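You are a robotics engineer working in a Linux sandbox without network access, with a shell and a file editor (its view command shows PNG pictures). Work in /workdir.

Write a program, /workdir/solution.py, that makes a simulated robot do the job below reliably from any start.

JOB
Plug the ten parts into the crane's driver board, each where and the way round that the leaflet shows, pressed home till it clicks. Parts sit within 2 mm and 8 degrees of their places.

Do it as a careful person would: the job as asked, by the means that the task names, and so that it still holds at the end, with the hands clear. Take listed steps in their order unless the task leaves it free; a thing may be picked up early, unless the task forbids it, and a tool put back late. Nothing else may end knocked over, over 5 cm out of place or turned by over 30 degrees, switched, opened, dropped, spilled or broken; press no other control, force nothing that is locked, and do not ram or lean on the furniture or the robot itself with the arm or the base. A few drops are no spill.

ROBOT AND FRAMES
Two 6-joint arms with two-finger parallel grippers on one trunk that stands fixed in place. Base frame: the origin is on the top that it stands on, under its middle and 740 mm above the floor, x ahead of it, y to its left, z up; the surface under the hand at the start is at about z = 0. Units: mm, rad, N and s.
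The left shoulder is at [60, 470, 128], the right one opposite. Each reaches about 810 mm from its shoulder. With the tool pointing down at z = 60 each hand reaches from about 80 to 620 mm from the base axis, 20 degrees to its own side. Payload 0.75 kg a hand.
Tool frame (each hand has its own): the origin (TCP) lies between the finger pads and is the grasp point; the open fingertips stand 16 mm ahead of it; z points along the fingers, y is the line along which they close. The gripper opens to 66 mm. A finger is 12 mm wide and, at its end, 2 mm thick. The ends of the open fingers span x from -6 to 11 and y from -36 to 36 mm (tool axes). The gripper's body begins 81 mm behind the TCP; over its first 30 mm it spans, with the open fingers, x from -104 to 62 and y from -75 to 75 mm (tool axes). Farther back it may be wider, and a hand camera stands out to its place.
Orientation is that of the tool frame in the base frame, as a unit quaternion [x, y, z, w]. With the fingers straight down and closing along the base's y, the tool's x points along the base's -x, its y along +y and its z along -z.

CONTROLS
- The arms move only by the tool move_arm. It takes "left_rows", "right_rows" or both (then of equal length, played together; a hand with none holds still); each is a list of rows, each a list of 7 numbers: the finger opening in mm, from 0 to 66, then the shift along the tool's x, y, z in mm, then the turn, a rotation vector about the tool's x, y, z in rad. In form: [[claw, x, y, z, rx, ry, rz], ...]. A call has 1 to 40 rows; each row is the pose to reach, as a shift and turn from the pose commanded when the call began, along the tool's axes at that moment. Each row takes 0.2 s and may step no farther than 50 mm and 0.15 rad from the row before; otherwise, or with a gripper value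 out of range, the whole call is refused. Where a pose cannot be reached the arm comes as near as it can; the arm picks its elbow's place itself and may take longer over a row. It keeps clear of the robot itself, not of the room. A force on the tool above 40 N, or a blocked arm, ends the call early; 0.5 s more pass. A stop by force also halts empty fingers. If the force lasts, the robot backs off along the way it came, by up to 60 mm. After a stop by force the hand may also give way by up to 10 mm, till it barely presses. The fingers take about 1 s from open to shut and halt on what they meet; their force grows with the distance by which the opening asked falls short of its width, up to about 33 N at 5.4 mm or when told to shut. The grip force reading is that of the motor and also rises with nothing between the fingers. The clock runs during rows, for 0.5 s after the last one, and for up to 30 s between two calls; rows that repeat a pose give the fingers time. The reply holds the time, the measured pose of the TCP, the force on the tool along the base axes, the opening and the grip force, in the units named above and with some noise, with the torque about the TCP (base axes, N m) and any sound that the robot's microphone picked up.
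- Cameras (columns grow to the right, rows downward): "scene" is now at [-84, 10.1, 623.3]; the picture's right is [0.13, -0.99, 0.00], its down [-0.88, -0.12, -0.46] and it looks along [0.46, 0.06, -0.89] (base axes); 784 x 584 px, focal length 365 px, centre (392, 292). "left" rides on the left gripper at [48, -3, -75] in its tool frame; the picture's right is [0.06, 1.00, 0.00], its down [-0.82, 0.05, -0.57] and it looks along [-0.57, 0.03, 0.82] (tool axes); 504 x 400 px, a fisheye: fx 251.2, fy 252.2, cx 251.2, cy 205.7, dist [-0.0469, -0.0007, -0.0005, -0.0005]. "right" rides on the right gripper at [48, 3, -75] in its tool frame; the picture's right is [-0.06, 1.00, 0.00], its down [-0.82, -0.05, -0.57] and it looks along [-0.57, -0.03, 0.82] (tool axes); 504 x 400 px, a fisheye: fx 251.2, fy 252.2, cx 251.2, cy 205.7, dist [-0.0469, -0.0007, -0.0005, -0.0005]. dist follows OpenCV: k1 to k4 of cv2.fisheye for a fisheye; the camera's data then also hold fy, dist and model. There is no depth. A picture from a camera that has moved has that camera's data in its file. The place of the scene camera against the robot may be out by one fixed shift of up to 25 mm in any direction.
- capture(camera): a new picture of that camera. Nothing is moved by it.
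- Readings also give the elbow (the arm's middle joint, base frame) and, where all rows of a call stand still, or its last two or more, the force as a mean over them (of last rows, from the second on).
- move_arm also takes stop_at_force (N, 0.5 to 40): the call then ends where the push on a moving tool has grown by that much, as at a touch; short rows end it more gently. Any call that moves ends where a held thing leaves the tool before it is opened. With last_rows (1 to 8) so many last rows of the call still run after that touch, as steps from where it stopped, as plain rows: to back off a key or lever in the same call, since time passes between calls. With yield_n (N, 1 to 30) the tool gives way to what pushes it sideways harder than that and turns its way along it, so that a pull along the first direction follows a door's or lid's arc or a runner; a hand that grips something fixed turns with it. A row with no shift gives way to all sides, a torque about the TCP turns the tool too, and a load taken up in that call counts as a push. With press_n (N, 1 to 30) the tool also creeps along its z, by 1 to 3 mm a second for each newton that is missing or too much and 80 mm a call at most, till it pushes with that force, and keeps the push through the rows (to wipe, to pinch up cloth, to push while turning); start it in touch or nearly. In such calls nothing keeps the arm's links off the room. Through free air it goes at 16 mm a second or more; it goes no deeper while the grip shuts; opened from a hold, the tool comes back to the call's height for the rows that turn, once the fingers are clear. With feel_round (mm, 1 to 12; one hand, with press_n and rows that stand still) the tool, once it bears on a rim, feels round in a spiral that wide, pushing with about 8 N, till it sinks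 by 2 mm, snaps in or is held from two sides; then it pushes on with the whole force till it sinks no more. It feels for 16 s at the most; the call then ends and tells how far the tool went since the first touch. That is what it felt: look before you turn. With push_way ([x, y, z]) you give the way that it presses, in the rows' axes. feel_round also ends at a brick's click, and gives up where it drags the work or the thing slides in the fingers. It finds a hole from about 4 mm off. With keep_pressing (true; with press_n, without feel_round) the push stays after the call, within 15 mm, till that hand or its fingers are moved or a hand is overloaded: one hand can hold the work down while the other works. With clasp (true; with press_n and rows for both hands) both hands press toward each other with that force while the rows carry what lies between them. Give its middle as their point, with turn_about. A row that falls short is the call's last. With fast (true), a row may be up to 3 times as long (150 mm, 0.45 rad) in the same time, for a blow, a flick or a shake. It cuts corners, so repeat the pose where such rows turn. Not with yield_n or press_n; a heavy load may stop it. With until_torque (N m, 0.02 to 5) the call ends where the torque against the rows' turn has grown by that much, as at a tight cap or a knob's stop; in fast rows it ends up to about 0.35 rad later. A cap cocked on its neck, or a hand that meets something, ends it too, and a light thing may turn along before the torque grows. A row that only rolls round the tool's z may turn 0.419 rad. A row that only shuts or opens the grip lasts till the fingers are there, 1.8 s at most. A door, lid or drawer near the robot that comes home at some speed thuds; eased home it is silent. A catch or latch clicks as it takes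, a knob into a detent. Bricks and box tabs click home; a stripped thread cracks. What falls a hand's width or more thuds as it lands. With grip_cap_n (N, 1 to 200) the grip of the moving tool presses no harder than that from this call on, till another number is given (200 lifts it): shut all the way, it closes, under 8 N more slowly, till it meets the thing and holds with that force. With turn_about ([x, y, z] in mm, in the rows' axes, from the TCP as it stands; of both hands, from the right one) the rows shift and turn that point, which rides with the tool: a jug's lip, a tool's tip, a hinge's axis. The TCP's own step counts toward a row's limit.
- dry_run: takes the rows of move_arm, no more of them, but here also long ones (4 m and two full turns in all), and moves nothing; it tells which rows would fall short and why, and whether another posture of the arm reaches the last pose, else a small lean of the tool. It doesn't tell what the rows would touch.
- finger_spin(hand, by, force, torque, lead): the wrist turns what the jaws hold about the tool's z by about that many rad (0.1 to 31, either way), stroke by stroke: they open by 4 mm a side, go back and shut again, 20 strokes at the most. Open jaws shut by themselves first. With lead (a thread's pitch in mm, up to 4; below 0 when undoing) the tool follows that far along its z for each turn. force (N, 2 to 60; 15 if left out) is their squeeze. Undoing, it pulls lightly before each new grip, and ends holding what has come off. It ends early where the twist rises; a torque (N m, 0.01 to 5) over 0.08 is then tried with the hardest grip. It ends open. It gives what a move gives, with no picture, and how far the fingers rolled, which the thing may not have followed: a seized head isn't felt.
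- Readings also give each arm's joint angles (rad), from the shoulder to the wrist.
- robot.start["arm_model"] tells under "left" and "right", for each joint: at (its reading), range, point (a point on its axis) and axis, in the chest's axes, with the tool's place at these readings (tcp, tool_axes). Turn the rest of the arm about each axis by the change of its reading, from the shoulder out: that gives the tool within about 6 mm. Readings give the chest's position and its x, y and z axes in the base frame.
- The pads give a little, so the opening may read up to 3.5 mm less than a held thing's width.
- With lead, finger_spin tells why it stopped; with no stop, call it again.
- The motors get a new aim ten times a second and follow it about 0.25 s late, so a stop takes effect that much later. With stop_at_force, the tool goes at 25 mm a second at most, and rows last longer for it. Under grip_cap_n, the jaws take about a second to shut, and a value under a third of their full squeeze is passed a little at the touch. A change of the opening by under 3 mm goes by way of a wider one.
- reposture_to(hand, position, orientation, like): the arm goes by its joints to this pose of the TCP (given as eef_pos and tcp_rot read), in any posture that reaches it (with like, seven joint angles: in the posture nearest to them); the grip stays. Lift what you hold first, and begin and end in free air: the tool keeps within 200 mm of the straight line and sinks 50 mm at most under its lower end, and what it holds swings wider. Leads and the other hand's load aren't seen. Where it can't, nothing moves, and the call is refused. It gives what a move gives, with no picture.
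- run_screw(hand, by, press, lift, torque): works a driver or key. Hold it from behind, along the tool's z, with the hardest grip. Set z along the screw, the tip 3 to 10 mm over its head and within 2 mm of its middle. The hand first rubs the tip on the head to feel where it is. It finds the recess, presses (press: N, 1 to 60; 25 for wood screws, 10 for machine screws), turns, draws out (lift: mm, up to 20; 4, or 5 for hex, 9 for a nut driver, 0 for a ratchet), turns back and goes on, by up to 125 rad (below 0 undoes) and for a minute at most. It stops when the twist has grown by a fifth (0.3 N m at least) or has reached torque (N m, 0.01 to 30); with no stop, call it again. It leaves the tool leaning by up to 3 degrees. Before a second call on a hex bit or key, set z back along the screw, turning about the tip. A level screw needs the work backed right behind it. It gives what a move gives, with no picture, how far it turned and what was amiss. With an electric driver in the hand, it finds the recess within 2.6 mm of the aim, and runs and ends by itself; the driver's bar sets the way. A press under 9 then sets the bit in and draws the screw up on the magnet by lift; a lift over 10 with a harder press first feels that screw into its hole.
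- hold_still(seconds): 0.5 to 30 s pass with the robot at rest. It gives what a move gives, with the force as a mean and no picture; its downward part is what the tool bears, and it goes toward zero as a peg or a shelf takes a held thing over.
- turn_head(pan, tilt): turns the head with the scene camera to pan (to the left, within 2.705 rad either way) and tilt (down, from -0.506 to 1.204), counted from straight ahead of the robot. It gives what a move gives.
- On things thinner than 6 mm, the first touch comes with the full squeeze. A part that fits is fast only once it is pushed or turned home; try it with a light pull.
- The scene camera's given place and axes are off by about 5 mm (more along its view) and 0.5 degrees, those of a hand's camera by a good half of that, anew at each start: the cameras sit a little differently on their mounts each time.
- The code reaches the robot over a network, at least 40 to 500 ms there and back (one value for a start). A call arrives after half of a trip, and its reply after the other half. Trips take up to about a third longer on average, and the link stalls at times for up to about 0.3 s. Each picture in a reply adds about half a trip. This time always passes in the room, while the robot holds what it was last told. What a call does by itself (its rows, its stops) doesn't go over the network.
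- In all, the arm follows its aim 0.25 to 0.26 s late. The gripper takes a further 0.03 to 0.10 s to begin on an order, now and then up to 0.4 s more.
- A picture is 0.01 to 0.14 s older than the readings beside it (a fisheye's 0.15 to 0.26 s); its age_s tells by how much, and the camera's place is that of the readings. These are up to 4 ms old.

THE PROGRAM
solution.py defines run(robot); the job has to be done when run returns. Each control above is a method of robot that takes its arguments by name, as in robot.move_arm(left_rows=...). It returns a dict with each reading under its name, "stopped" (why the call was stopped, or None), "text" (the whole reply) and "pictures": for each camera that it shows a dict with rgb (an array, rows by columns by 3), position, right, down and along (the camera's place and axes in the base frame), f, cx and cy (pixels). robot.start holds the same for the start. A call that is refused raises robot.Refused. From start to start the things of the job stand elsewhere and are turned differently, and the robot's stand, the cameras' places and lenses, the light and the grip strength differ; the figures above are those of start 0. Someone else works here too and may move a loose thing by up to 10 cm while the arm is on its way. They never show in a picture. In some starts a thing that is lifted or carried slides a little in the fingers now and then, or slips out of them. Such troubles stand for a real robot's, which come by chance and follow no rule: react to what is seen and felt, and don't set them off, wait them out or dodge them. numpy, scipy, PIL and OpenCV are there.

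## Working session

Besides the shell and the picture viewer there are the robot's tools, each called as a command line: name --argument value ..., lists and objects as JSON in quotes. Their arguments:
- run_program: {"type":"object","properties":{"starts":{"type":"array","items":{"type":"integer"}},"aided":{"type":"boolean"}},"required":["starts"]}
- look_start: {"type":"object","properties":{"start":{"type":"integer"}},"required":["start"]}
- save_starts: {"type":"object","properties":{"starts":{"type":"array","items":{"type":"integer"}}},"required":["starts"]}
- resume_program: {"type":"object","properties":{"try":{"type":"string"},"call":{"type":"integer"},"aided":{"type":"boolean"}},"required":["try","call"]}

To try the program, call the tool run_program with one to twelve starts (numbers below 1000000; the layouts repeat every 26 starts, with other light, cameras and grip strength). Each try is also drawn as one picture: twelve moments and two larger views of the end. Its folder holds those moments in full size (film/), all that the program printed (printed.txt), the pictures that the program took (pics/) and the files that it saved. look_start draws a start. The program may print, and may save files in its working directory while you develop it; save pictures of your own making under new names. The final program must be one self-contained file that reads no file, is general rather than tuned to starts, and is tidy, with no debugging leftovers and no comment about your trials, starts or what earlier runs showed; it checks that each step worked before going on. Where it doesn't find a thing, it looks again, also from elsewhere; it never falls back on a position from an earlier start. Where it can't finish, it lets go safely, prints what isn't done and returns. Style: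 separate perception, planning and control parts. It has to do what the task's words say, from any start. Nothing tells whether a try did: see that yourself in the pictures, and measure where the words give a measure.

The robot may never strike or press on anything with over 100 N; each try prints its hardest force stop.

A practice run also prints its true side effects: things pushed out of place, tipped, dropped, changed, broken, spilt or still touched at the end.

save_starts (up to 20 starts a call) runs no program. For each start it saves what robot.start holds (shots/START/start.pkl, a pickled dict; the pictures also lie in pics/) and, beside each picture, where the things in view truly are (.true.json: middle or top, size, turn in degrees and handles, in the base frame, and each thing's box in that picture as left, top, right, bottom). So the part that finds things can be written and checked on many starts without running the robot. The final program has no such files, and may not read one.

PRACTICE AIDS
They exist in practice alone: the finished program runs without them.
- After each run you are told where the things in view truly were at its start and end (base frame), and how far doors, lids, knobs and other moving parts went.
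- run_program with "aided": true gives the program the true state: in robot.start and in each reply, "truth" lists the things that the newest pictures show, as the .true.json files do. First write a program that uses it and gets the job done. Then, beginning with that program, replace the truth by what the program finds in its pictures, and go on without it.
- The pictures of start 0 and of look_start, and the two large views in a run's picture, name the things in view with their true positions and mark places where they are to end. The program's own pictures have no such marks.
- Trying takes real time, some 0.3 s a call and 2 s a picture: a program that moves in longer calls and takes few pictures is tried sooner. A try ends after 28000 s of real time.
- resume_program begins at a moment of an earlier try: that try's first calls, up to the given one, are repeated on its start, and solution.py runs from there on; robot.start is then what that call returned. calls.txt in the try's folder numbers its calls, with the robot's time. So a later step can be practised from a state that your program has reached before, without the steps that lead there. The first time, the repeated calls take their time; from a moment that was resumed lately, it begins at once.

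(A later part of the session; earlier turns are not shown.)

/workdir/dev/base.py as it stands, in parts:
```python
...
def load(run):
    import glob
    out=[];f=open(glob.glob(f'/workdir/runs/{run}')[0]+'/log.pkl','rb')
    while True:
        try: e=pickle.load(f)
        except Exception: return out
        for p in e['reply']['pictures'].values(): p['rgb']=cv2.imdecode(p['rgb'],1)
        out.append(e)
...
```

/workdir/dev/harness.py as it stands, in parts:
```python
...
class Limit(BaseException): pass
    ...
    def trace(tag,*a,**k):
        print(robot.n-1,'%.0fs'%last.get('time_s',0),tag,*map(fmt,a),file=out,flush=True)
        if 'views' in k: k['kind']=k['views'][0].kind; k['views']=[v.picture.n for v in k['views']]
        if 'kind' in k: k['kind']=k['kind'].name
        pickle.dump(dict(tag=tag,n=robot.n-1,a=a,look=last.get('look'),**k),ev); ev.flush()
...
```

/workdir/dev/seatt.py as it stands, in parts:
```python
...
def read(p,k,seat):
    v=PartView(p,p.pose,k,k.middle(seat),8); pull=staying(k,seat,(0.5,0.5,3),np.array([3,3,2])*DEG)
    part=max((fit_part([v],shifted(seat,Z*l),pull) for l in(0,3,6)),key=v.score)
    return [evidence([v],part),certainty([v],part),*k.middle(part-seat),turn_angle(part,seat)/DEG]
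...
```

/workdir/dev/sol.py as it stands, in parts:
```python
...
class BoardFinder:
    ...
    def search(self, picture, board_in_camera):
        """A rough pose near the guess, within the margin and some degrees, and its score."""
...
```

View /workdir/runs/026_start125/film.png

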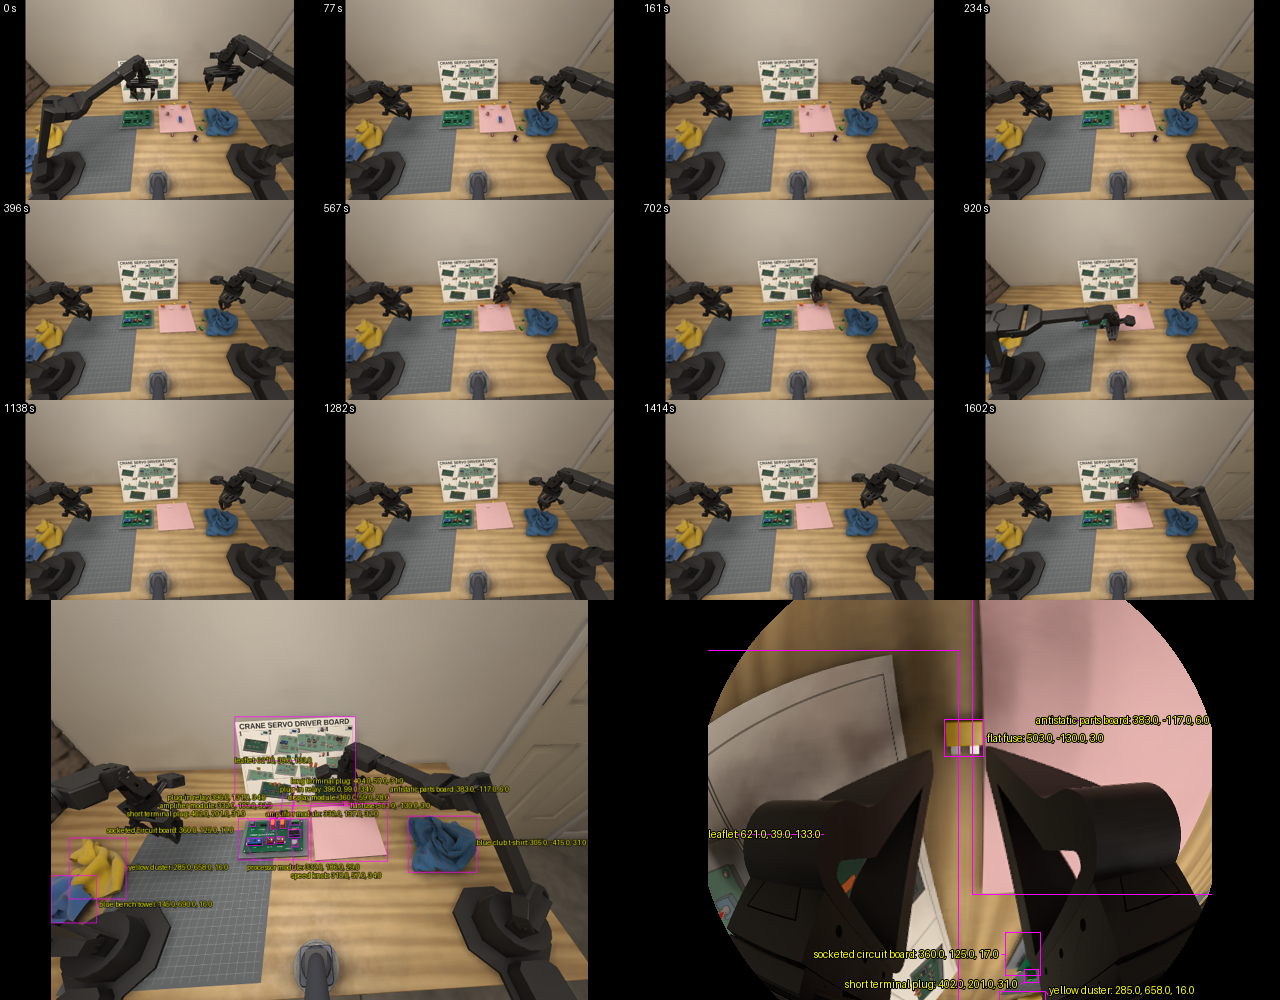

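```bash
cd /workdir && W=200 ./tr 026_start125 276 440 all | head -130; grep -n "plan" runs/026_start125/trace.txt | awk -F: '$1>205' | cut -c1-200
```

```text
276 366s seat [0.03 -0.29 0.31] 0.77 0.67 0.58 0.08
276 366s ===== FUSE cpu 42
282 376s examine flat fuse right [466 -150 8.0] [467 -148 3.1] [0.00 1.00 -0.00] 0.56 0.15
283 376s dry 3 [198 73 15.5] every row is in reach
284 376s dry 1 [198 73 60] every row is in reach
284 376s plan right [206 76 2.35] [0.00 1.00 0.00] w 19 along [0.00 -1.00 -0.00] [0.00 0.00 -1.00]
286 380s hover [-0.07 -0.19 -0.01] 0.81 0.67
288 383s     glide [0.39 0.64 1.92] [0.03 -0.66 0.12] [-1.00 1.00 -2.00 4.0 -3.0 -7.0]
289 384s     lower 5 [-0.65 -0.59 5.2] [-0.13 -0.27 0.15] [-1.00 2.00 -2.00 4.0 -6.0 -5.0] [-1.00 22.0 -2.00 -4.0 7.0 3.0]
290 385s     lower 2.50 [-0.23 -0.36 5.2] [-0.03 -0.33 0.31] [-1.00 5.0 -2.00 4.0 -9.0 -2.00] [-1.00 17.0 -1.00 -1.00 -5.0 3.0]
291 386s     lower -3 [0.24 -0.23 5.1] [0.13 -0.30 0.15] [-1.00 10.0 -2.00 6.0 -11.0 -0.00] [1.00 25.0 0.00 -3.0 -10.0 3.0]
292 387s     lower -6 [0.74 0.18 4.9] [0.48 -0.39 0.16] [-1.00 15.0 -2.00 7.0 -12.0 1.00] [2.00 33.0 -3.0 -3.0 -8.0 4.0]
   !! 293 stopped in row 5 (right hand): the force on the tool passed its limit at 40 N (the readings are from after the stop); the commanded pose is now the measured one
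294 390s PRINT FUSE: stopped in row 5 (right hand): the force on the tool passed its limit at 40 N (the readings are from after the stop); the commanded pose is now the measured one
302 403s examine flat fuse right [466 -150 8.0] [467 -148 2.96] [0.00 1.00 -0.00] 0.59 0.15
303 403s dry 3 [183 -25.6 15.4] every row is in reach
304 403s dry 1 [183 -25.6 60] every row is in reach
304 403s plan right [188 -32.0 2.35] [0.00 1.00 0.00] w 19 along [0.00 -1.00 -0.00] [0.00 0.00 -1.00]
306 409s hover [0.82 -0.50 -0.01] 0.04 0.53
308 412s     glide [1.72 0.69 2.88] [0.27 -0.50 -0.16] [2.00 -2.00 7.0 -1.00 -8.0 3.0]
309 413s     lower 5 [-0.65 -0.82 5.3] [-0.17 0.08 -0.13] [2.00 -2.00 7.0 -0.00 -11.0 1.00] [0.00 23.0 0.00 2.00 8.0 -2.00]
310 414s     lower 2.50 [-0.09 -0.58 5.3] [-0.04 -0.15 -0.13] [2.00 1.00 7.0 1.00 -15.0 -0.00] [0.00 19.0 -2.00 1.00 -2.00 -1.00]
311 415s     lower -3 [0.83 0.10 5.4] [0.25 -0.33 0.19] [2.00 7.0 7.0 2.00 -15.0 1.00] [1.00 26.0 -2.00 -2.00 -8.0 3.0]
312 417s     lower -6 [0.98 0.31 5.4] [0.28 -0.49 0.20] [2.00 12.0 7.0 3.0 -16.0 3.0] [0.00 33.0 -5.0 2.00 -8.0 -0.00]
313 418s     lower -9 [1.36 0.65 5.4] [0.44 -0.45 0.29] [2.00 17.0 7.0 4.0 -14.0 6.0] [1.00 36.0 -3.0 -2.00 -16.0 3.0]
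313 418s at grasp [-0.01 1.36 -5.3] 5.4 33
316 422s     glide [-0.62 0.52 -5.2] [0.28 -0.08 0.03] [1.00 6.0 4.0 2.00 -2.00 1.00]
317 423s     lower 5 [-0.54 0.59 5.6] [0.15 -0.27 -0.12] [1.00 6.0 4.0 -0.00 -3.0 0.00] [-1.00 17.0 5.0 3.0 -1.00 -3.0]
318 424s     lower 2.50 [-0.34 0.69 5.5] [0.15 -0.27 -0.12] [1.00 10.0 4.0 -3.0 -5.0 -0.00] [-1.00 17.0 6.0 -1.00 -6.0 -0.00]
319 425s     lower -3 [-0.24 0.81 5.5] [0.25 -0.33 0.04] [1.00 15.0 4.0 -5.0 -7.0 1.00] [-0.00 27.0 4.0 -2.00 -7.0 1.00]
320 426s     lower -6 [0.41 1.12 5.3] [0.28 -0.49 0.04] [1.00 20.0 4.0 -7.0 -7.0 2.00] [-1.00 31.0 5.0 -0.00 -12.0 0.00]
321 428s     lower -9 [0.70 1.32 5.3] [0.25 -0.75 -0.05] [1.00 25.0 4.0 -9.0 -6.0 2.00] [-2.00 39.0 3.0 2.00 -11.0 -2.00]
321 428s at grasp [0.95 0.95 -5.3] 5.3 25
324 431s     glide [0.43 0.20 -4.0] [-0.14 -0.50 0.02] [-2.00 14.0 5.0 1.00 -1.00 -3.0]
325 432s     lower 5 [-0.53 -0.70 5.2] [-0.16 -0.34 0.03] [-2.00 14.0 5.0 2.00 -3.0 -3.0] [-2.00 20.0 -0.00 -2.00 4.0 1.00]
326 433s     lower 2.50 [-0.33 -0.70 5.2] [-0.16 -0.34 0.03] [-2.00 17.0 5.0 3.0 -7.0 -3.0] [-2.00 17.0 1.00 0.00 -6.0 0.00]
327 434s     lower -3 [0.38 -0.36 5.1] [0.03 -0.46 0.20] [-2.00 22.0 5.0 4.0 -10.0 -1.00] [-1.00 26.0 1.00 -1.00 -9.0 2.00]
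328 435s     lower -6 [0.87 -0.08 5.0] [0.28 -0.49 0.20] [-2.00 25.0 5.0 6.0 -11.0 1.00] [0.00 34.0 0.00 -3.0 -10.0 4.0]
329 437s     lower -9 [0.83 0.31 4.9] [0.60 -0.42 0.14] [-2.00 25.0 5.0 7.0 -11.0 2.00] [2.00 43.0 -2.00 -3.0 -12.0 3.0]
329 437s at grasp [-0.16 0.73 -4.8] 4.9 22
329 437s PRINT FUSE: the fingers do not get down beside the flat fuse
337 450s examine flat fuse right [466 -150 8.0] [468 -147 2.78] [0.00 1.00 -0.00] 0.57 0.16
338 450s dry 3 [203 16.7 14.7] every row is in reach
339 450s dry 3 [203 16.7 60] every row is in reach
339 450s plan right [206 20.0 2.35] [0.00 1.00 0.00] w 19 along [0.00 -0.89 0.45] [0.17 -0.42 -0.89]
341 455s hover [-0.09 -0.16 -0.01] 0.20 0.54
343 458s     glide [0.89 1.13 1.96] [0.38 -0.29 -0.12] [0.00 -4.0 7.0 -3.0 -5.0 1.00]
344 459s     lower 5 [-0.94 -1.43 5.8] [-0.18 0.27 0.19] [0.00 -4.0 7.0 -2.00 -11.0 6.0] [1.00 28.0 -6.0 -1.00 12.0 -4.0]
345 460s     lower 2.50 [-0.32 -1.00 5.6] [-0.13 -0.01 0.43] [0.00 -0.00 7.0 -1.00 -16.0 13.0] [-0.00 19.0 -10.0 4.0 -2.00 1.00]
346 461s     lower -3 [0.85 -0.28 5.7] [0.04 -0.44 0.28] [0.00 5.0 7.0 2.00 -18.0 17.0] [-0.00 25.0 -8.0 2.00 -10.0 5.0]
347 462s     lower -6 [1.23 0.12 5.8] [0.27 -0.70 -0.23] [0.00 10.0 7.0 5.0 -18.0 14.0] [0.00 30.0 -6.0 0.00 -13.0 4.0]
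348 464s     lower -9 [1.51 0.48 5.7] [0.44 -0.75 0.14] [0.00 16.0 7.0 7.0 -18.0 14.0] [0.00 40.0 -12.0 2.00 -8.0 3.0]
348 464s at grasp [2.70 -1.37 -5.0] 5.7 33
351 467s     glide [0.05 1.90 -2.72] [0.75 -0.49 -0.43] [0.00 7.0 4.0 -0.00 -4.0 1.00]
352 468s     lower 5 [0.51 1.68 5.7] [0.56 -0.42 -0.03] [0.00 8.0 4.0 -3.0 1.00 -1.00] [-1.00 18.0 -8.0 -1.00 1.00 -1.00]
353 469s     lower 2.50 [0.61 1.77 5.6] [0.35 -0.69 0.11] [0.00 13.0 4.0 -5.0 3.0 -0.00] [-3.0 19.0 -10.0 4.0 0.00 -3.0]
354 471s     lower -3 [0.95 1.99 5.6] [-0.28 -1.07 0.42] [0.00 19.0 4.0 -7.0 6.0 4.0] [-7.0 22.0 -6.0 11.0 -11.0 -0.00]
355 472s     lower -6 [0.82 2.10 5.7] [-0.79 -1.47 0.22] [0.00 25.0 4.0 -10.0 9.0 7.0] [-11.0 28.0 -1.00 9.0 -15.0 2.00]
356 474s     lower -9 [0.91 2.10 5.8] [-1.59 -2.21 0.27] [0.00 25.0 4.0 -13.0 12.0 10.0] [-17.0 41.0 -1.00 16.0 -15.0 -2.00]
356 474s at grasp [0.53 -1.23 -5.8] 5.8 25
359 477s     glide [-1.38 -2.77 -5.2] [-0.99 -0.23 -0.17] [-2.00 10.0 -0.00 -1.00 3.0 -0.00]
360 478s     glide [-0.58 -0.74 -1.27] [-0.05 0.11 -0.20] [-2.00 6.0 4.0 -2.00 -3.0 1.00]
361 479s     lower 5 [0.50 -0.02 5.7] [0.08 -0.09 -0.06] [-2.00 6.0 4.0 -0.00 -2.00 -1.00] [-2.00 16.0 -4.0 1.00 -3.0 0.00]
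362 480s     lower 2.50 [0.73 0.10 5.6] [0.15 -0.13 0.05] [-2.00 10.0 4.0 1.00 -3.0 -0.00] [-2.00 19.0 -6.0 1.00 -1.00 0.00]
363 481s     lower -3 [0.93 0.20 5.5] [0.15 -0.13 0.05] [-2.00 15.0 4.0 3.0 -4.0 0.00] [-2.00 25.0 -4.0 1.00 -9.0 4.0]
364 482s     lower -6 [1.04 0.21 5.4] [0.14 -0.09 0.21] [-2.00 20.0 4.0 5.0 -4.0 2.00] [-1.00 32.0 -4.0 1.00 -10.0 5.0]
365 484s     lower -9 [1.37 0.30 5.3] [0.08 -0.19 0.22] [-2.00 25.0 4.0 8.0 -3.0 4.0] [-2.00 35.0 -3.0 2.00 -16.0 7.0]
365 484s at grasp [2.61 -1.30 -4.7] 5.3 22
365 484s PRINT FUSE: the fingers do not get down beside the flat fuse
373 496s examine flat fuse right [468 -150 8.0] [470 -147 3.6] [0.00 1.00 -0.00] 0.62 0.16
374 496s dry 3 [198 19.2 17.4] every row is in reach
375 496s dry 1 [198 19.2 62] every row is in reach
375 496s plan right [206 20.0 2.35] [0.00 1.00 0.00] w 19 along [-0.00 -0.89 0.45] [0.14 -0.43 -0.89]
377 503s hover [0.20 0.63 0.02] 0.33 0.61
379 506s     glide [0.15 -0.21 1.55] [0.39 -0.10 -0.31] [2.00 2.00 -1.00 -5.0 0.00 0.00]
380 507s     lower 5 [-0.63 0.45 5.2] [0.11 -0.10 0.22] [2.00 2.00 -1.00 -8.0 -0.00 3.0] [-2.00 22.0 -3.0 8.0 7.0 -8.0]
381 508s     lower 2.50 [-0.22 0.43 5.4] [0.02 -0.52 -0.02] [2.00 6.0 -1.00 -9.0 -2.00 4.0] [-3.0 18.0 -5.0 3.0 -3.0 -2.00]
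382 509s     lower -3 [0.45 0.69 5.3] [-0.18 -0.80 0.02] [2.00 11.0 -1.00 -10.0 -2.00 5.0] [-5.0 23.0 -1.00 4.0 -11.0 2.00]
383 511s     lower -6 [0.91 1.03 5.2] [-0.57 -1.21 0.37] [2.00 16.0 -1.00 -10.0 -1.00 9.0] [-8.0 30.0 -2.00 10.0 -10.0 0.00]
384 512s     lower -9 [1.22 1.14 5.3] [-1.00 -1.62 0.35] [2.00 22.0 -1.00 -9.0 1.00 13.0] [-12.0 33.0 1.00 9.0 -17.0 4.0]
384 512s at grasp [-1.39 1.17 -5.1] 5.3 33
387 516s     glide [-0.55 0.61 -5.4] [-0.06 -0.50 -0.21] [-1.00 9.0 5.0 -3.0 2.00 -2.00]
388 517s     lower 5 [-0.75 0.22 5.5] [-0.05 -0.48 -0.14] [-1.00 10.0 5.0 -5.0 0.00 -3.0] [-3.0 19.0 1.00 -2.00 1.00 -1.00]
389 517s     lower 2.50 [-0.28 0.45 5.3] [-0.40 -0.63 0.15] [-1.00 13.0 5.0 -7.0 -1.00 0.00] [-5.0 14.0 6.0 5.0 -9.0 1.00]
390 519s     lower -3 [-0.15 0.51 5.3] [-0.69 -0.94 0.46] [-1.00 19.0 5.0 -9.0 -3.0 8.0] [-8.0 27.0 1.00 7.0 -5.0 0.00]
391 520s     lower -6 [0.18 0.65 5.4] [-1.00 -1.48 0.23] [-1.00 24.0 5.0 -10.0 -4.0 11.0] [-11.0 29.0 2.00 8.0 -13.0 2.00]
392 522s     lower -9 [0.52 0.88 5.3] [-1.35 -2.03 0.02] [-1.00 25.0 5.0 -10.0 -4.0 12.0] [-14.0 39.0 4.0 9.0 -17.0 2.00]
392 522s at grasp [-1.27 0.38 -5.1] 5.3 25
395 525s     glide [-0.08 -0.95 -5.4] [-0.33 -0.44 -0.15] [-3.0 12.0 -0.00 -1.00 2.00 1.00]
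396 526s     lower 5 [0.15 -0.83 5.3] [-0.25 -0.46 0.03] [-3.0 12.0 -0.00 1.00 1.00 1.00] [-3.0 18.0 0.00 1.00 -1.00 0.00]
397 527s     lower 2.50 [0.12 -0.85 5.3] [-0.34 -0.40 0.01] [-3.0 15.0 -0.00 3.0 -3.0 3.0] [-3.0 15.0 4.0 1.00 -8.0 3.0]
398 528s     lower -3 [0.78 -0.75 5.0] [-0.28 -0.27 0.14] [-3.0 19.0 -0.00 7.0 -5.0 5.0] [-1.00 23.0 9.0 -1.00 -13.0 8.0]
399 529s     lower -6 [0.91 -0.53 4.9] [-0.19 -0.33 0.17] [-3.0 23.0 -0.00 10.0 -7.0 7.0] [-1.00 32.0 8.0 2.00 -10.0 4.0]
   !! 400 stopped in row 5 (right hand): the force on the tool passed its limit at 40 N (the readings are from after the stop); the commanded pose is now the measured one
401 532s PRINT FUSE: stopped in row 5 (right hand): the force on the tool passed its limit at 40 N (the readings are from after the stop); the commanded pose is now the measured one
409 545s examine flat fuse right [468 -150 8.0] [471 -146 2.85] [0.00 1.00 -0.00] 0.60 0.15
410 545s dry 3 [190 -23.0 14.7] every row is in reach
411 545s dry 1 [190 -23.0 60] every row is in reach
411 545s plan right [192 -34.0 2.35] [0.00 1.00 0.00] w 19 along [-0.00 -0.89 -0.45] [-0.14 0.43 -0.89]
413 552s hover [0.07 -0.09 -0.02] 0.17 0.63
415 555s     glide [2.51 1.93 5.6] [0.57 -0.85 0.05] [-1.00 2.00 7.0 3.0 -4.0 -0.00]
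416 556s     glide [0.80 1.11 3.1] [0.43 -0.76 0.35] [-2.00 4.0 9.0 2.00 -5.0 4.0]
417 557s     lower 5 [-0.12 0.20 8.5] [0.27 -0.77 0.28] [-2.00 8.0 9.0 2.00 -8.0 6.0] [-1.00 23.0 -2.00 -2.00 7.0 7.0]
418 558s     lower 2.50 [0.20 0.33 5.8] [0.22 -0.70 -0.04] [-2.00 12.0 9.0 1.00 -9.0 5.0] [-1.00 19.0 -5.0 0.00 -1.00 -0.00]
419 559s     lower -3 [0.70 0.75 5.7] [0.58 -0.79 -0.15] [-2.00 18.0 9.0 0.00 -9.0 4.0] [1.00 27.0 -7.0 -4.0 -6.0 0.00]
420 560s     lower -6 [1.14 0.87 5.7] [0.62 -0.92 -0.25] [-2.00 23.0 9.0 -1.00 -9.0 1.00] [0.00 33.0 -8.0 2.00 -9.0 -6.0]
421 562s     lower -9 [1.55 1.21 5.8] [1.14 -0.88 -0.08] [-2.00 25.0 9.0 -4.0 -6.0 3.0] [4.0 40.0 -8.0 -6.0 -16.0 -2.00]
421 562s at grasp [3.0 1.57 -4.8] 5.8 33
424 566s     glide [-1.27 -0.65 -5.3] [0.31 0.03 -0.19] [-1.00 13.0 0.00 -9.0 5.0 2.00]
425 566s     lower 5 [-1.04 -0.51 5.6] [0.19 -0.22 0.09] [-1.00 14.0 0.00 -8.0 1.00 0.00] [1.00 16.0 -8.0 5.0 -6.0 -6.0]
426 567s     lower 2.50 [-0.13 -0.50 5.6] [0.26 -0.31 0.13] [-1.00 18.0 0.00 -6.0 -2.00 -1.00] [2.00 16.0 -5.0 -0.00 -9.0 -2.00]
427 568s     lower -3 [0.20 -0.27 5.5] [0.68 -0.13 0.01] [-1.00 24.0 0.00 -4.0 -5.0 -3.0] [5.0 25.0 -5.0 -5.0 -11.0 1.00]
428 570s     lower -6 [0.70 0.14 5.4] [0.77 -0.23 0.14] [-1.00 25.0 0.00 -3.0 -6.0 -2.00] [5.0 36.0 -3.0 4.0 -14.0 -8.0]
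   !! 429 stopped in row 2 (right hand): the force on the tool passed its limit at 40 N (the readings are from after the stop); the commanded pose is now the measured one
430 572s PRINT FUSE: stopped in row 2 (right hand): the force on the tool passed its limit at 40 N (the readings are from after the stop); the commanded pose is now the measured one
438 585s examine flat fuse right [470 -150 8.0] [473 -146 3.2] [-0.00 1.00 -0.00] 0.60 0.17
439 585s dry 3 [195 68 17.4] every row is in reach
440 585s dry 1 [195 68 62] every row is in reach
440 585s plan right [206 76 2.35] [0.00 1.00 0.00] w 19 along [-0.00 -0.89 -0.45] [-0.12 0.44 -0.89]
213:284 376s plan right [206 76 2.35] [0.00 1.00 0.00] w 19 along [0.00 -1.00 -0.00] [0.00 0.00 -1.00]
225:304 403s plan right [188 -32.0 2.35] [0.00 1.00 0.00] w 19 along [0.00 -1.00 -0.00] [0.00 0.00 -1.00]
252:339 450s plan right [206 20.0 2.35] [0.00 1.00 0.00] w 19 along [0.00 -0.89 0.45] [0.17 -0.42 -0.89]
280:375 496s plan right [206 20.0 2.35] [0.00 1.00 0.00] w 19 along [-0.00 -0.89 0.45] [0.14 -0.43 -0.89]
306:411 545s plan right [192 -34.0 2.35] [0.00 1.00 0.00] w 19 along [-0.00 -0.89 -0.45] [-0.14 0.43 -0.89]
326:440 585s plan right [206 76 2.35] [0.00 1.00 0.00] w 19 along [-0.00 -0.89 -0.45] [-0.12 0.44 -0.89]
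353:475 630s plan right [206 76 2.35] [0.00 1.00 0.00] w 19 along [0.00 -1.00 -0.00] [-0.00 0.00 -1.00]
380:510 673s plan right [194 -34.0 2.35] [0.00 1.00 0.00] w 19 along [-0.00 -1.00 -0.00] [0.00 0.00 -1.00]
408:545 724s plan right [206 20.0 10.4] [-0.00 0.00 1.00] w 14 along [-0.00 0.00 -1.00] [0.00 -0.00 -1.00]
432:576 760s plan left final [0.00 0.00 1.00] w 14 along [-0.00 -0.00 -1.00] [0.00 0.00 -1.00]
463:612 802s plan right [204 20.0 10.4] [-0.00 0.00 1.00] w 14 along [-0.00 -0.00 -1.00] [0.00 0.00 -1.00]
486:642 837s plan left final [0.00 -0.00 1.00] w 14 along [-0.00 0.00 -1.00] [0.00 0.00 -1.00]
518:678 879s plan right [206 20.0 14.0] [-0.00 0.00 1.00] w 14 along [-0.00 -0.24 -0.97] [0.09 0.22 -0.97]
543:710 913s plan left final [0.00 0.00 1.00] w 14 along [0.00 -0.00 -1.00] [0.00 0.00 -1.00]
570:743 951s plan right [206 20.0 14.0] [-0.00 0.00 1.00] w 14 along [0.00 0.00 -1.00] [0.01 -0.01 -1.00]
593:773 985s plan left final [0.00 0.00 1.00] w 14 along [0.00 0.00 -1.00] [0.00 -0.00 -1.00]
621:807 1025s plan right [206 20.0 7.9] [-0.00 0.00 1.00] w 19 along [0.00 -0.00 -1.00] [-0.00 -0.00 -1.00]
645:838 1059s plan left final [-0.00 0.00 1.00] w 19 along [0.00 0.00 -1.00] [0.00 -0.00 -1.00]
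674:873 1097s plan right [206 76 2.35] [0.00 1.00 0.00] w 19 along [-0.00 -1.00 -0.00] [0.00 0.00 -1.00]
704:912 1144s plan right [198 -36.0 2.35] [0.00 1.00 0.00] w 19 along [-0.00 -1.00 -0.00] [-0.00 0.00 -1.00]
731:947 1194s plan right [206 76 2.35] [0.00 1.00 0.00] w 19 along [0.00 -0.89 -0.45] [-0.00 0.45 -0.89]
759:983 1240s plan right [206 20.0 2.35] [0.00 1.00 0.00] w 19 along [0.00 -0.89 -0.45] [-0.01 0.46 -0.89]
786:1018 1289s plan right [204 76 2.35] [0.00 1.00 0.00] w 19 along [0.00 -1.00 -0.00] [0.00 0.00 -1.00]
815:1055 1347s plan right [204 -36.0 2.35] [0.00 1.00 0.00] w 19 along [0.00 -1.00 -0.00] [0.00 0.00 -1.00]
848:1096 1421s plan right [206 76 2.35] [0.00 1.00 0.00] w 19 along [-0.00 -0.89 -0.45] [-0.01 0.45 -0.89]
881:1137 1490s plan right [206 20.0 2.35] [0.00 1.00 0.00] w 19 along [-0.00 -0.89 -0.45] [-0.01 0.45 -0.89]
915:1178 1563s plan right [206 76 2.35] [0.00 1.00 0.00] w 19 along [-0.00 -1.00 -0.00] [0.00 0.00 -1.00]
```

```bash
cd /workdir && cat src/10_shapes.py src/13_hand_model.py; cat dev/ev.py | head -60
```

```text
def hidden_by(points, eye, lows, highs):
    """Which points have one of the axis-aligned boxes between them and the eye."""
    rate = 1 / (eye - points + 1e-9).T[:, None]
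    first = (np.transpose(lows)[..., None] - points.T[:, None]) * rate
    second = (np.transpose(highs)[..., None] - points.T[:, None]) * rate
    enter = np.maximum(np.minimum(first, second).max(0), 0)
    leave = np.minimum(np.maximum(first, second).min(0), 1)
    return np.any(enter < leave, 0)


# ======================================================================================
# Models
# ======================================================================================

# ---- The parts (z up from the tips of the pins, x and y as the board's when plugged in) ----

AIR, BODY, RIBS, DARK, METAL, PINS, TAB = range(7)  # how a piece looks; BODY is the part's own colour


class Piece:
    """A box or an upright cylinder. One with no thickness is a mark on another's face."""

    def __init__(self, look, size, heights, at=(0, 0), round_=False):
        self.look = look
        self.low = np.r_[np.subtract(at, np.divide(size, 2)), heights[0]]
        self.high = np.r_[np.add(at, np.divide(size, 2)), heights[1]]
        self.round = round_
        self.flat = bool(np.any(self.low == self.high))
        self.facing = None
        if round_:
            angles = np.linspace(0, 2 * np.pi, 12 if size[0] < 8 else 36, endpoint=False)
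            ring = np.c_[np.cos(angles), np.sin(angles)]
        else:
            ring = np.array([(1, 1), (-1, 1), (-1, -1), (1, -1)])
        self.ring = at + ring * size / 2
        self.corners = np.array([(*xy, z) for z in heights for xy in self.ring])

    def edges(self):
        """Each edge as its ends, and for both faces at it their normal and their extent."""
        bottom, top = np.split(self.corners, 2)
        rise = top[0] - bottom[0]
        for i in range(len(top)):
            side, before = top[i] - top[i - 1], top[i - 1] - top[i - 2]
            out = unit(np.cross(side, Z))
            inward = -out * (self.high - self.low)
            yield top[i - 1], top[i], Z, out, inward, -rise, False
            if rise[2] > 0:
                yield bottom[i - 1], bottom[i], -Z, out, inward, rise, False
                yield bottom[i - 1], top[i - 1], unit(np.cross(before, Z)), out, -before, side, self.round


class Shape:
    """A part's pieces, with points along their edges for fitting it to pictures."""

    def __init__(self, pieces, seam=None, spacing=1.2):
        """At the height `seam` two pieces meet without a clear edge."""
        self.pieces = pieces
        self.solids = [p for p in pieces if not p.flat]
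        self.corners = np.concatenate([p.corners for p in self.solids])
        self.low, self.high = self.corners.min(0), self.corners.max(0)
        self.centre = (self.low + self.high) / 2
        self.radius = norm(self.corners - self.centre).max()
        self.levels = sorted({p.low[2] for p in self.solids})
        rows = []
        for index, piece in enumerate(pieces):
            if piece.flat:
                piece.facing = (piece.low == piece.high) * np.sign(piece.low - self.centre)
            for a, b, *faces, smooth in piece.edges() if piece.look != PINS else ():
                if piece.flat:
                    faces = [piece.facing, 0 * Z, 0 * Z, 0 * Z]
                count = int(round(norm(b - a) / spacing + 0.3 * piece.round))
                for share in (np.arange(count) + 0.5) / max(count, 1):
                    rows.append(np.r_[a + share * (b - a), unit(b - a), np.ravel(faces), smooth, index])
        rows = np.array([row for row in rows if row[2] != seam])
        rows = rows[np.unique(rows[:, :3].round(3), axis=0, return_index=True)[1]]
        self.points, self.along = rows[:, :3], rows[:, 3:6]
        self.normals, self.extents = rows[:, 6:12].reshape(-1, 2, 3), rows[:, 12:18].reshape(-1, 2, 3)
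        self.smooth, self.owner = rows[:, 18] > 0, rows[:, 19].astype(int)
        boxes = [p for p in self.solids if p.look != PINS and not p.round]
        self.blocks = (np.reshape([p.low + 0.02 for p in boxes], (-1, 3)),
                       np.reshape([p.high - 0.02 for p in boxes], (-1, 3)))

    def visible_edges(self, eye):
        """The edge points seen from the eye, and which of their two faces are."""
        front = np.einsum("nfk,nk->nf", self.normals, eye - self.points) > 0
        index = np.flatnonzero(front.any(1) & ~(self.smooth & front.all(1)))
        index = index[~hidden_by(self.points[index], eye, *self.blocks)]
        return index, front[index]

    def far_to_near(self, eye):
        level = np.searchsorted(self.levels, eye[2]) - 1
        solids = sorted(self.solids, reverse=True, key=lambda p: (
            abs(self.levels.index(p.low[2]) - level), np.hypot(*(p.low + p.high - 2 * eye)[:2])))
        return solids + [p for p in self.pieces if p.flat and p.facing @ (eye - p.low) > 0]


def module_pieces(size, pin_row, *on_top):
    length, offset = pin_row
    return [Piece(PINS, (length, 1), (0, 6.2), (0, -offset)), Piece(PINS, (length, 1), (0, 6.2), (0, offset)),
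            Piece(DARK, np.subtract(size, 1), (6.2, 11.8)), Piece(BODY, size, (11.8, 14)), *on_top]


def plug_pieces(poles):
    pieces = [Piece(BODY, (5.08 * poles - 0.2, 9.7), (0, 5.8)), Piece(BODY, (5.08 * poles + 2.7, 13.7), (5.8, 20.7))]
    for x in 5.08 * (np.arange(poles) - (poles - 1) / 2):
        pieces.append(Piece(METAL, (3.5, 3.5), (21.3, 21.3), (x, 0), round_=True))
        pieces += [Piece(DARK, (3.4, 0), (9.8, 14.2), (x, y)) for y in (-7, 7)]
    return pieces


@dataclass(eq=False)
class Kind:
    """A sort of part."""
    name: str
    shape: Shape
    tint: tuple  # of its body, see tint()
    turns: int  # in how many ways round it looks and fits the same
    ups: tuple  # its axes that may point up when it lies about
    girth: tuple  # its widths along x and y where it is gripped
    waist: float  # the height at which it is gripped

    def middle(self, part):
        return apply(part, self.shape.centre)

    def bottom(self, part):
        return apply(part, self.shape.corners)[:, 2].min()

    def block(self, part):
        return part, self.shape.low, self.shape.high

    def lying(self, up, yaw, place):
        """Its pose when it lies with that axis up on a point of the floor."""
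        part = pose(rot(Z * yaw) @ swing(up, Z), place) @ pose(shift=-self.shape.centre)
        return shifted(part, Z * (place[2] - self.bottom(part)))

    def slants(self):
        """Its directions, some 25 degrees apart, that may point up when it leans on something."""
        ups = list(self.ups)
        for up in unit(np.array(list(itertools.product((0, 1, -1, 0.45, -0.45), repeat=3))[1:])):
            if max(np.max(ups @ same[:3, :3] @ up) for same in self.alike(np.eye(4))) < np.cos(20 * DEG):
                ups.append(up)
        return ups[len(self.ups):]

    def alike(self, part):
        """The poses that cannot be told from this one."""
        return [part @ pose(rot(Z * 2 * np.pi * turn / self.turns)) for turn in range(self.turns)]

    def flipped(self, part):
        """The other poses in which its body fills the same space."""
        body = max((p for p in self.shape.solids if p.look in (BODY, RIBS)), key=lambda p: np.prod(p.high - p.low))
        middle = self.shape.centre if body.round else (body.low + body.high) / 2
        return [part @ turned(np.eye(4), rot(axis * np.pi), middle) for axis in EYE[:1 if self.turns > 1 else 3]]

    def apart(self, part, other):
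        """The angle by which two of its poses differ."""
        return min(turn_angle(same, other) for same in self.alike(part))


ANY_SIDE = (Z, -Z, X, -X, Y, -Y)
PROCESSOR = Kind("processor module", Shape(module_pieces(
    (44, 20), (38, 7.62), Piece(METAL, (7.5, 7.6), (14, 18.2), (-18.7, 0)),
    Piece(DARK, (9, 9), (14, 15.2), (2.5, 0)), Piece(METAL, (4.1, 4.1), (14, 15.7), (15, 0)))),
    (-0.3, -0.45), 1, ANY_SIDE, (44, 20), 11.3)
AMPLIFIER = Kind("amplifier module", Shape(module_pieces(
    (22, 17), (18, 6.35), Piece(METAL, (12, 12.1), (14, 23.3), (-3, 0)),
    Piece(METAL, (4.8, 5.6), (14, 17.5), (7.5, 0)))),
    (0.72, 0.0), 1, ANY_SIDE, (22, 17), 11.3)
DISPLAY = Kind("display module", Shape(module_pieces(
    (38, 26), (20, 10.16), Piece(DARK, (33.8, 15.8), (14, 16.5), (0, -3)),
    Piece(TAB, (16.1, 5), (14, 16.5), (0, 9.5)))),
    (0.35, -0.62), 1, ANY_SIDE, (38, 26), 11.3)
FUSE = Kind("flat fuse", Shape([
    Piece(METAL, (5.1, 0.7), (0, 5.9), (-4.9, 0)), Piece(METAL, (5.1, 0.7), (0, 5.9), (4.9, 0)),
    Piece(BODY, (18.6, 4.7), (5.9, 18.9))]),
    (0.2, 0.65), 2, (Y, -Z, X), (19, 5), 12.6)
SHORT_PLUG = Kind("short terminal plug", Shape(plug_pieces(2)),
                  (-0.62, 0.5), 2, (Z, -Z, X, Y), (13.2, 14), 13.5)
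LONG_PLUG = Kind("long terminal plug", Shape(plug_pieces(5)),
                 (-0.62, 0.5), 2, (Z, -Z, X, Y), (28.4, 14), 13.5)
RELAY = Kind("plug-in relay", Shape([
    Piece(PINS, (1, 20), (0, 6), (-4, 0)), Piece(PINS, (1, 20), (0, 6), (4, 0)),
    Piece(BODY, (13.7, 27.6), (6, 27.9))]),
    (0.5, 0.33), 2, (Z, -Z, X, Y), (14, 28), 18.0)
KNOB = Kind("speed knob", Shape([
    Piece(RIBS, (18.6, 18.6), (0, 10), round_=True), Piece(METAL, (17.7, 17.7), (10, 15.8), round_=True),
    Piece(BODY, (17.7, 17.7), (15.8, 15.8), round_=True), Piece(BODY, (18.6, 18.6), (0, 0), round_=True),
    Piece(DARK, (6.6, 6.6), (0, 0), round_=True)], seam=10),
    (0.02, -0.02), 12, (Z, -Z, X), (19, 19), 8.0)
KINDS = (PROCESSOR, AMPLIFIER, DISPLAY, FUSE, SHORT_PLUG, LONG_PLUG, RELAY, KNOB)  # dev


# ---- The hand (in the tool's frame) ----------------------------------------------------

FINGER_TIP = np.array([3.0, 0.0, 15.8])  # midway between the ends of the fingers
FINGER_CUTS = np.array([  # z; least and most x; inner and outer y, beyond half the opening
    (-81, -36, 30, 7.5, 30), (-55, -30, 29, 7, 29.5), (-42, -24.3, 21, 5.8, 27),
    (-30, -19.7, 18.3, 4.6, 22), (15.8, -2.2, 8.2, 0, 1.5)])
HAND_BLOCKS = (((36, -12, -95), (62, 12, -68)), ((-40, -75, -115), (40, 75, -81)),
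               ((-104, -35, -130), (-40, 35, -83)), ((-50, -45, -235), (50, 45, -115)))
FINGER_HALF = 5.2  # half the width of a finger's end
WIDE_OPEN, RELEASE = 66.0, 7.0  # the full opening, and how far the fingers open on the board


def finger_sections(opening, levels):
    """The corners of both fingers' sections at those z (2 x levels x 4 x 3)."""
    back, front, inner, outer = (np.interp(levels, FINGER_CUTS[:, 0], cut) for cut in FINGER_CUTS.T[1:])
    one = np.array([(x, y + opening / 2, levels) for x in (back, front) for y in (inner, outer)])
    return one.transpose(2, 0, 1) * np.reshape([(1, 1, 1), (1, -1, 1)], (2, 1, 1, 3))


def box_surface(low, high, spacing):
    grid = np.array(list(itertools.product(*(
        np.linspace(a, b, int(np.ceil((b - a) / spacing)) + 1) for a, b in zip(low, high)))))
    return grid[box_distance(grid, np.array(low), np.array(high)) > -1e-6]


HAND_BODY = np.concatenate([box_surface(low, high, 22) for low, high in HAND_BLOCKS])


def hand_points(opening, load=None):
    """Points on the surface of the hand and its load, and the room that each should be left."""
    corners = finger_sections(opening, FINGER_TIP[2] - np.r_[0:24:4, 24:96:9])
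    fingers = np.concatenate([corners, (corners[:, :, :2] + corners[:, :, 2:]) / 2], 2).reshape(-1, 3)
    points = np.concatenate([fingers, HAND_BODY] + ([] if load is None else [load]))
    return points, np.interp(norm(points - FINGER_TIP), (20, 110, 200), (0.5, 7, 15))


OPEN_HAND = hand_points(WIDE_OPEN)
from exp import *
from viz import *
import glob,functools
@functools.lru_cache(3)
def rawpics(run):
    out={};f=open(f'/workdir/runs/{run}/log.pkl','rb')
    while True:
        try: e=pickle.load(f)
        except Exception: return out
        if e['call']=='capture': out[e['n']]=(list(e['reply']['pictures'].values())[0],e['reply'].get('truth'))
@functools.lru_cache(40)
def events(run):
    out=[];f=open(f'/workdir/runs/{run}/events.pkl','rb')
    while True:
        try: out.append(pickle.load(f))
        except Exception: return out
def pic(run,n):
    d=dict(rawpics(run)[n][0]); d['rgb']=cv2.imdecode(d['rgb'],1); E=[e for e in events(run) if e['tag']=='look' and e['n']==n]
    if not E: return Picture(d,white_balance(d))
    e=E[0]; p=Picture(d,e['gains']); p.pose=e['pose']; p.hidden=finger_mask(p,e['mount'],e['w']); p.n=n; p.mount=e['mount']; p.w=e['w']; p.truth=rawpics(run)[n][1]; return p
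def benchof(run,n=1e9):
    F=sorted(glob.glob(f'/workdir/runs/{run}/state_*.pkl'),key=lambda f:int(f.split('_')[-1][:-4])); F=[f for f in F if int(f.split('_')[-1][:-4])>n][:1] or F[-1:]
    st=pickle.load(open(F[0],'rb')); b=Bench(); vars(b).update(st['bench']); return b
def show(run,e,size=230,dots=True):
    k=KN[e['kind']]; out=[]
    for n in e.get('views',[e['look']])[:2]:
        p=pic(run,n); v=PartView(p,e.get('mount',p.pose),k,k.middle(e['part']),8); out.append(overlay(v,e['part'] if dots else None,size,f"{run[-3:]} {n} {e['tag']}"))
    return out
if __name__=='__main__':
    ims=[]
    for arg in sys.argv[1:]:
        run,ns=arg.split(':'); 
        for r in ns.split(','):
            a,b=(r.split('-')*2)[:2]
            for e in events(run):
                if 'part' in e and int(a)<=e['n']<=int(b): ims+=show(run,e)
    mont(ims[:36],6,'/tmp/a.png')
```

```bash
cd /workdir && cat > /tmp/g.py <<'EOF'
import glob,re
n=0
for f in sorted(glob.glob('runs/019*/trace.txt')+glob.glob('runs/020*/trace.txt')+glob.glob('runs/026*/trace.txt')):
    if '125' in f: continue
    L=open(f).read().split('\n'); cur=''
    for i,l in enumerate(L):
        if '=====' in l: cur=l.split('=====')[1].split('cpu')[0]
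        if 'at grasp' in l:
            n+=1
            j=i-1; seq=[]
            while 'lower' in L[j]:
                m=re.search(r'lower (\S+) \[(\S+) (\S+) (\S+)\]',L[j]); seq.insert(0,(m[1],m[4])); j-=1
            if len(seq)>3 or float(seq[-1][1])>2: print(f[5:17],cur,l.split()[0],' '.join(f'{a}>{b}' for a,b in seq))
print(n)
EOF
python3 /tmp/g.py; for s in 21; do python3 - <<EOF
import json,glob
for f in sorted(glob.glob('shots/21/pics/*scene*.true.json')):
    for t in json.load(open(f)) if isinstance(json.load(open(f)),list) else json.load(open(f)).get('things',[]):
        if 'fuse' in str(t.get('name')): print(t)
EOF
done; grep -A12 "===== FUSE" runs/020_start47/trace.txt | cut -c1-120 | head -5; cat dev/harness.py
```

```text
019_start1/t  K1  386 5>4.3 2.50>2.64 0>2.15 -1.15>0.37
019_start21/  FUSE  345 5>6.6 2.50>5.7 -3>5.6 -6>5.5 -9>5.4
019_start21/  FUSE  362 5>5.1 2.50>5.2 -3>5.2 -6>5.2 -9>5.1
019_start21/  FUSE  379 5>5.5 2.50>5.4 -3>5.4 -6>5.3 -9>5.2
019_start21/  FUSE  396 5>6.4 2.50>6.4 -3>6.2 -6>6.2 -9>6.2
019_start22/  CPU  57 5>4.0 2.50>2.75 0>2.79 -1.79>1.06
019_start22/  5 V  301 5>2.85 2.50>2.26 0>2.06 -1.06>0.03
019_start24/  SERVOS  460 5>3.6 2.50>2.80 0>2.38 -1.38>1.78
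019_start24/  K2  598 5>4.4 2.50>2.50 0>3.2 -2.25>2.23 -3.5>1.73
019_start25/  5 V  318 5>6.1 2.50>3.9 0>2.56 -1.56>1.59
019_start25/  SERVOS  382 5>5.0 2.50>2.35 0>2.04 -1.04>1.25
019_start29/  SLEW  101 5>2.98 2.50>2.95 0>2.46 -1.46>0.58
019_start29/  SERVOS  510 5>3.3 2.50>3.00 0>2.59 -1.59>1.08
019_start29/  SPEED  720 5>2.63 2.50>2.79 0>2.29 -1.29>-1.37
019_start30/  SLEW  148 5>3.1 2.50>3.8 0>3.5 -2.52>-0.21
019_start30/  HOIST  222 5>4.1 2.50>1.91 0>2.13 -1.13>1.73
019_start30/  FUSE  291 5>3.1 2.50>2.83 -3>2.15 -4.1>1.95
019_start41/  5 V  296 5>8.8 2.50>8.7 0>5.0 -3>2.53 -4.5>0.75
019_start42/  SLEW  110 5>3.1 2.50>2.19 0>2.09 -1.09>1.67
019_start42/  display  232 5>4.1 2.50>2.95 0>2.03 -1.03>-0.41
019_start42/  display  264 5>2.72 2.50>3.4 0>2.46 -1.46>1.40
019_start42/  display  302 5>4.7 2.50>3.4 0>2.16 -1.16>-1.43
019_start42/  SERVOS  474 5>4.8 2.50>5.1 0>5.1 -3>4.6 -6>1.28
019_start42/  K2  561 5>2.72 2.50>2.50 0>2.19 -1.19>1.08
019_start44/  HOIST  160 5>4.8 2.50>4.0 0>2.13 -1.13>-0.06
019_start44/  K1  531 5>3.7 2.50>2.63 0>2.13 -1.13>0.84
019_start6/t  HOIST  178 5>3.8 2.50>4.7 0>3.8 -2.77>3.1 -4.9>2.51
020_start28/  FUSE  242 5>3.9 2.50>3.2 -3>3.3 -5.3>3.3 -7.7>3.3
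020_start28/  SPEED  532 5>4.3 2.50>2.32 0>2.01 -1.01>-2.28
020_start31/  CPU  74 5>4.5 2.50>3.8 0>3.1 -2.15>0.50
020_start31/  HOIST  173 5>3.1 2.50>2.42 0>2.02 -1.02>1.62
020_start31/  K2  467 5>4.2 2.50>4.0 0>3.9 -2.87>0.85
020_start33/  SLEW  123 5>8.1 2.50>6.8 0>5.5 -3>4.0 -6.0>-2.35
020_start33/  SPEED  556 5>4.5 2.50>3.8 0>2.25 -1.25>1.35
020_start34/  CPU  57 5>4.6 2.50>3.2 0>2.40 -1.40>0.58
020_start34/  HOIST  152 5>3.7 2.50>2.43 0>2.05 -1.05>1.73
020_start34/  display  186 5>4.0 2.50>3.1 0>2.48 -1.48>0.78
020_start34/  5 V  313 5>2.09 2.50>2.37 0>2.80 -1.80>1.26
020_start35/  5 V  373 5>5.4 2.50>3.2 0>2.12 -1.12>1.61
020_start35/  K2  543 5>3.1 2.50>2.37 0>2.06 -1.06>1.46
020_start35/  K2  575 5>4.7 2.50>3.5 0>2.44 -1.44>0.08
020_start36/  SERVOS  291 5>4.6 2.50>2.66 0>2.19 -1.19>-0.23
020_start38/  5 V  238 5>2.74 2.50>2.21 0>2.02 -1.02>1.51
020_start38/  K2  376 5>2.51 2.50>2.51 0>2.21 -1.21>0.92
020_start38/  SPEED  407 5>2.74 2.50>2.56 0>2.16 -1.16>-0.61
020_start46/  SPEED  495 5>2.08 2.50>1.35 0>3.9 -2.87>1.65
020_start47/  FUSE  287 5>4.9 2.50>4.9 -3>4.7 -6>4.8 -9>4.8
020_start47/  5 V  423 5>4.5 2.50>3.1 0>2.75 -1.75>1.97
020_start67/  SERVOS  381 5>4.4 2.50>2.37 0>2.00 -1.00>-0.10
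026_start116  SLEW  80 5>6.1 2.50>4.7 0>3.1 -2.06>-1.74
026_start116  K1  387 5>3.7 2.50>2.59 0>2.10 -1.10>-0.45
026_start116  SPEED  472 5>3.9 2.50>2.67 0>2.14 -1.14>0.14
026_start119  SLEW  109 5>3.7 2.50>3.5 0>2.85 -1.85>-0.23
026_start119  5 V  284 5>0.42 2.50>3.8 0>3.8 -2.78>2.69 -4.5>-2.76
026_start120  CPU  72 5>2.41 2.50>2.22 0>2.04 -1.04>1.68
026_start121  HOIST  147 5>6.9 2.50>6.8 0>3.9 -2.93>1.84
026_start121  5 V  282 5>6.6 2.50>2.16 0>2.03 -1.03>0.38
026_start122  K1  471 5>3.6 2.50>3.8 0>3.8 -2.77>0.15
026_start123  CPU  54 5>2.48 2.50>2.28 0>2.17 -1.17>2.16 -2.33>1.66
026_start124  CPU  57 5>3.8 2.50>2.74 0>2.14 -1.14>-1.38
026_start124  K2  489 5>4.1 2.50>2.75 0>2.36 -1.36>2.02 -2.38>-0.89
026_start126  SLEW  90 5>2.54 2.50>2.13 0>2.11 -1.11>-0.55
026_start127  5 V  380 5>2.85 2.50>2.31 0>2.08 -1.08>0.12
026_start127  SPEED  547 5>2.23 2.50>2.61 0>2.36 -1.36>0.72
552
{'name': 'flat fuse', 'centre': [483.0, -140.0, 3.0], 'size': [19.0, 5.0, 19.0], 'yaw': 25.0, 'tilt': 90, 'foot_top_z': [0.0, 5.0], 'box': [459, 208, 469, 215]}
270 355s ===== FUSE cpu 42
276 365s examine flat fuse right [466 -152 8.0] [468 -148 2.83] [0.00 1.00 -0.00] 0.65 0.15
277 365s dry 3 [160 57 15.3] every row is in reach
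278 365s dry 1 [160 57 60] every row is in reach
278 365s plan right [168 60 2.35] [0.00 1.00 0.00] w 19 along [0.00 -1.00 -0.00] [0.00 0.00 -1.00]
"""dev wrapper: logging, trace.txt, checkpoints and resume"""
import sys; sys.path.insert(0,'/workdir/dev')
import base,pickle,os,time,glob,copy,traceback,numpy as np,sol
def fmt(x):
    if isinstance(x,np.ndarray): return '['+' '.join(fmt(float(v)) for v in x.ravel())+']'
    if isinstance(x,(float,np.floating)): return ('%.2f' if abs(x)<3 else '%.1f' if abs(x)<50 else '%.0f')%x
    return str(x)
class Limit(BaseException): pass
def run(robot,only=None,resume=None,hook=None,limit=700,setup=None):
    robot=base.Log(robot); out=open('trace.txt','w'); ev=open('events.pkl','wb'); state=None; job=None; last={}
    if resume:
        S=[(pickle.load(open(f,'rb')),f) for f in glob.glob(f'/workdir/runs/{resume}*/state_*.pkl')]
        state,f=min(S,key=lambda s:abs(s[0]['t']-robot.start['time_s'])+np.abs(np.subtract(s[0]['pos'],robot.start['left_eef_pos'])).sum())
        robot.n=state['n']+1; robot.start=pickle.load(open(os.path.dirname(f)+'/start.pkl','rb')); print('resumed',f,file=out)
    pickle.dump(robot.start,open('start.pkl','wb'))
    put=robot._put; n0=robot.n
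    def _put(n,k,r):
        for p in r.get('pictures',{}).values(): p['n']=robot.n
        if 'left_eef_pos' in r: last.update(r)
        if r.get('truth') and r.get('pictures'): last['tr']=r['truth']
        if n=='move_arm':
            x=' '.join(l for l in r['text'].split('\n') if not l.startswith(('left_','right_','left joints','right joints','time','chest','head','stops so far','heard: snap','heard: pop')))
            if x.strip(): print('   !!',robot.n,x,file=out)
        put(n,k,r)
        if robot.n>n0+limit: raise Limit
    robot._put=_put
    init=sol.Picture.__init__
    def pinit(s,d,gains=1.0): init(s,d,gains); s.n=d.get('n')
    sol.Picture.__init__=pinit
    look=sol.Arm.look
    def plook(a):
        p=look(a); pickle.dump(dict(tag='look',n=p.n,side=a.side,pose=p.pose,mount=a.model.mount,w=a.width,gains=a.gains),ev); last['look']=p.n; return p
    sol.Arm.look=plook
    def trace(tag,*a,**k):
        print(robot.n-1,'%.0fs'%last.get('time_s',0),tag,*map(fmt,a),file=out,flush=True)
        if 'views' in k: k['kind']=k['views'][0].kind; k['views']=[v.picture.n for v in k['views']]
        if 'kind' in k: k['kind']=k['kind'].name
        pickle.dump(dict(tag=tag,n=robot.n-1,a=a,look=last.get('look'),**k),ev); ev.flush()
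    def checkpoint(job,socket):
        b=job.bench; arms={}
        for s,a in job.arms.items():
            m=copy.copy(a.model); m.views=[]; arms[s]=dict(aim=a.aim,bias=a.bias,clicks=a.clicks,q=a.q,opening=a.opening,width=a.width,model=m)
        pickle.dump(dict(n=robot.n-1,t=last.get('time_s',0),pos=last.get('left_eef_pos',[0,0,0]),arms=arms,bench={k:v for k,v in vars(b).items() if k not in('view','odd','open','seated')},seated=[s.label for s in b.seated]),open(f'state_{robot.n-1}.pkl','wb'))
        trace('=====',socket.label,'cpu',round(time.process_time()))
    def pr(*a): print(*a); trace('PRINT',*a)
    sol.print=pr
    sol.trace,sol.checkpoint,sol.skip=trace,checkpoint,lambda s:only is not None and s.label not in only
    if setup: exec(setup,vars(sol))
    job=sol.Job(robot)
    if state:
        for s,a in job.arms.items(): vars(a).update(state['arms'][s])
        vars(job.bench).update(state['bench']); job.bench.seated=[s for s in sol.SOCKETS if s.label in state['seated']]; job.station.get_ready=lambda:None
    try: hook(job) if hook else job.run()
    except Limit: print('call limit')
    except Exception: t=traceback.format_exc(); print(t[-700:]); print(t,file=out)
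    trace('end','cpu',round(time.process_time())); print('seated',len(job.bench.seated),'cpu',round(time.process_time()))
```

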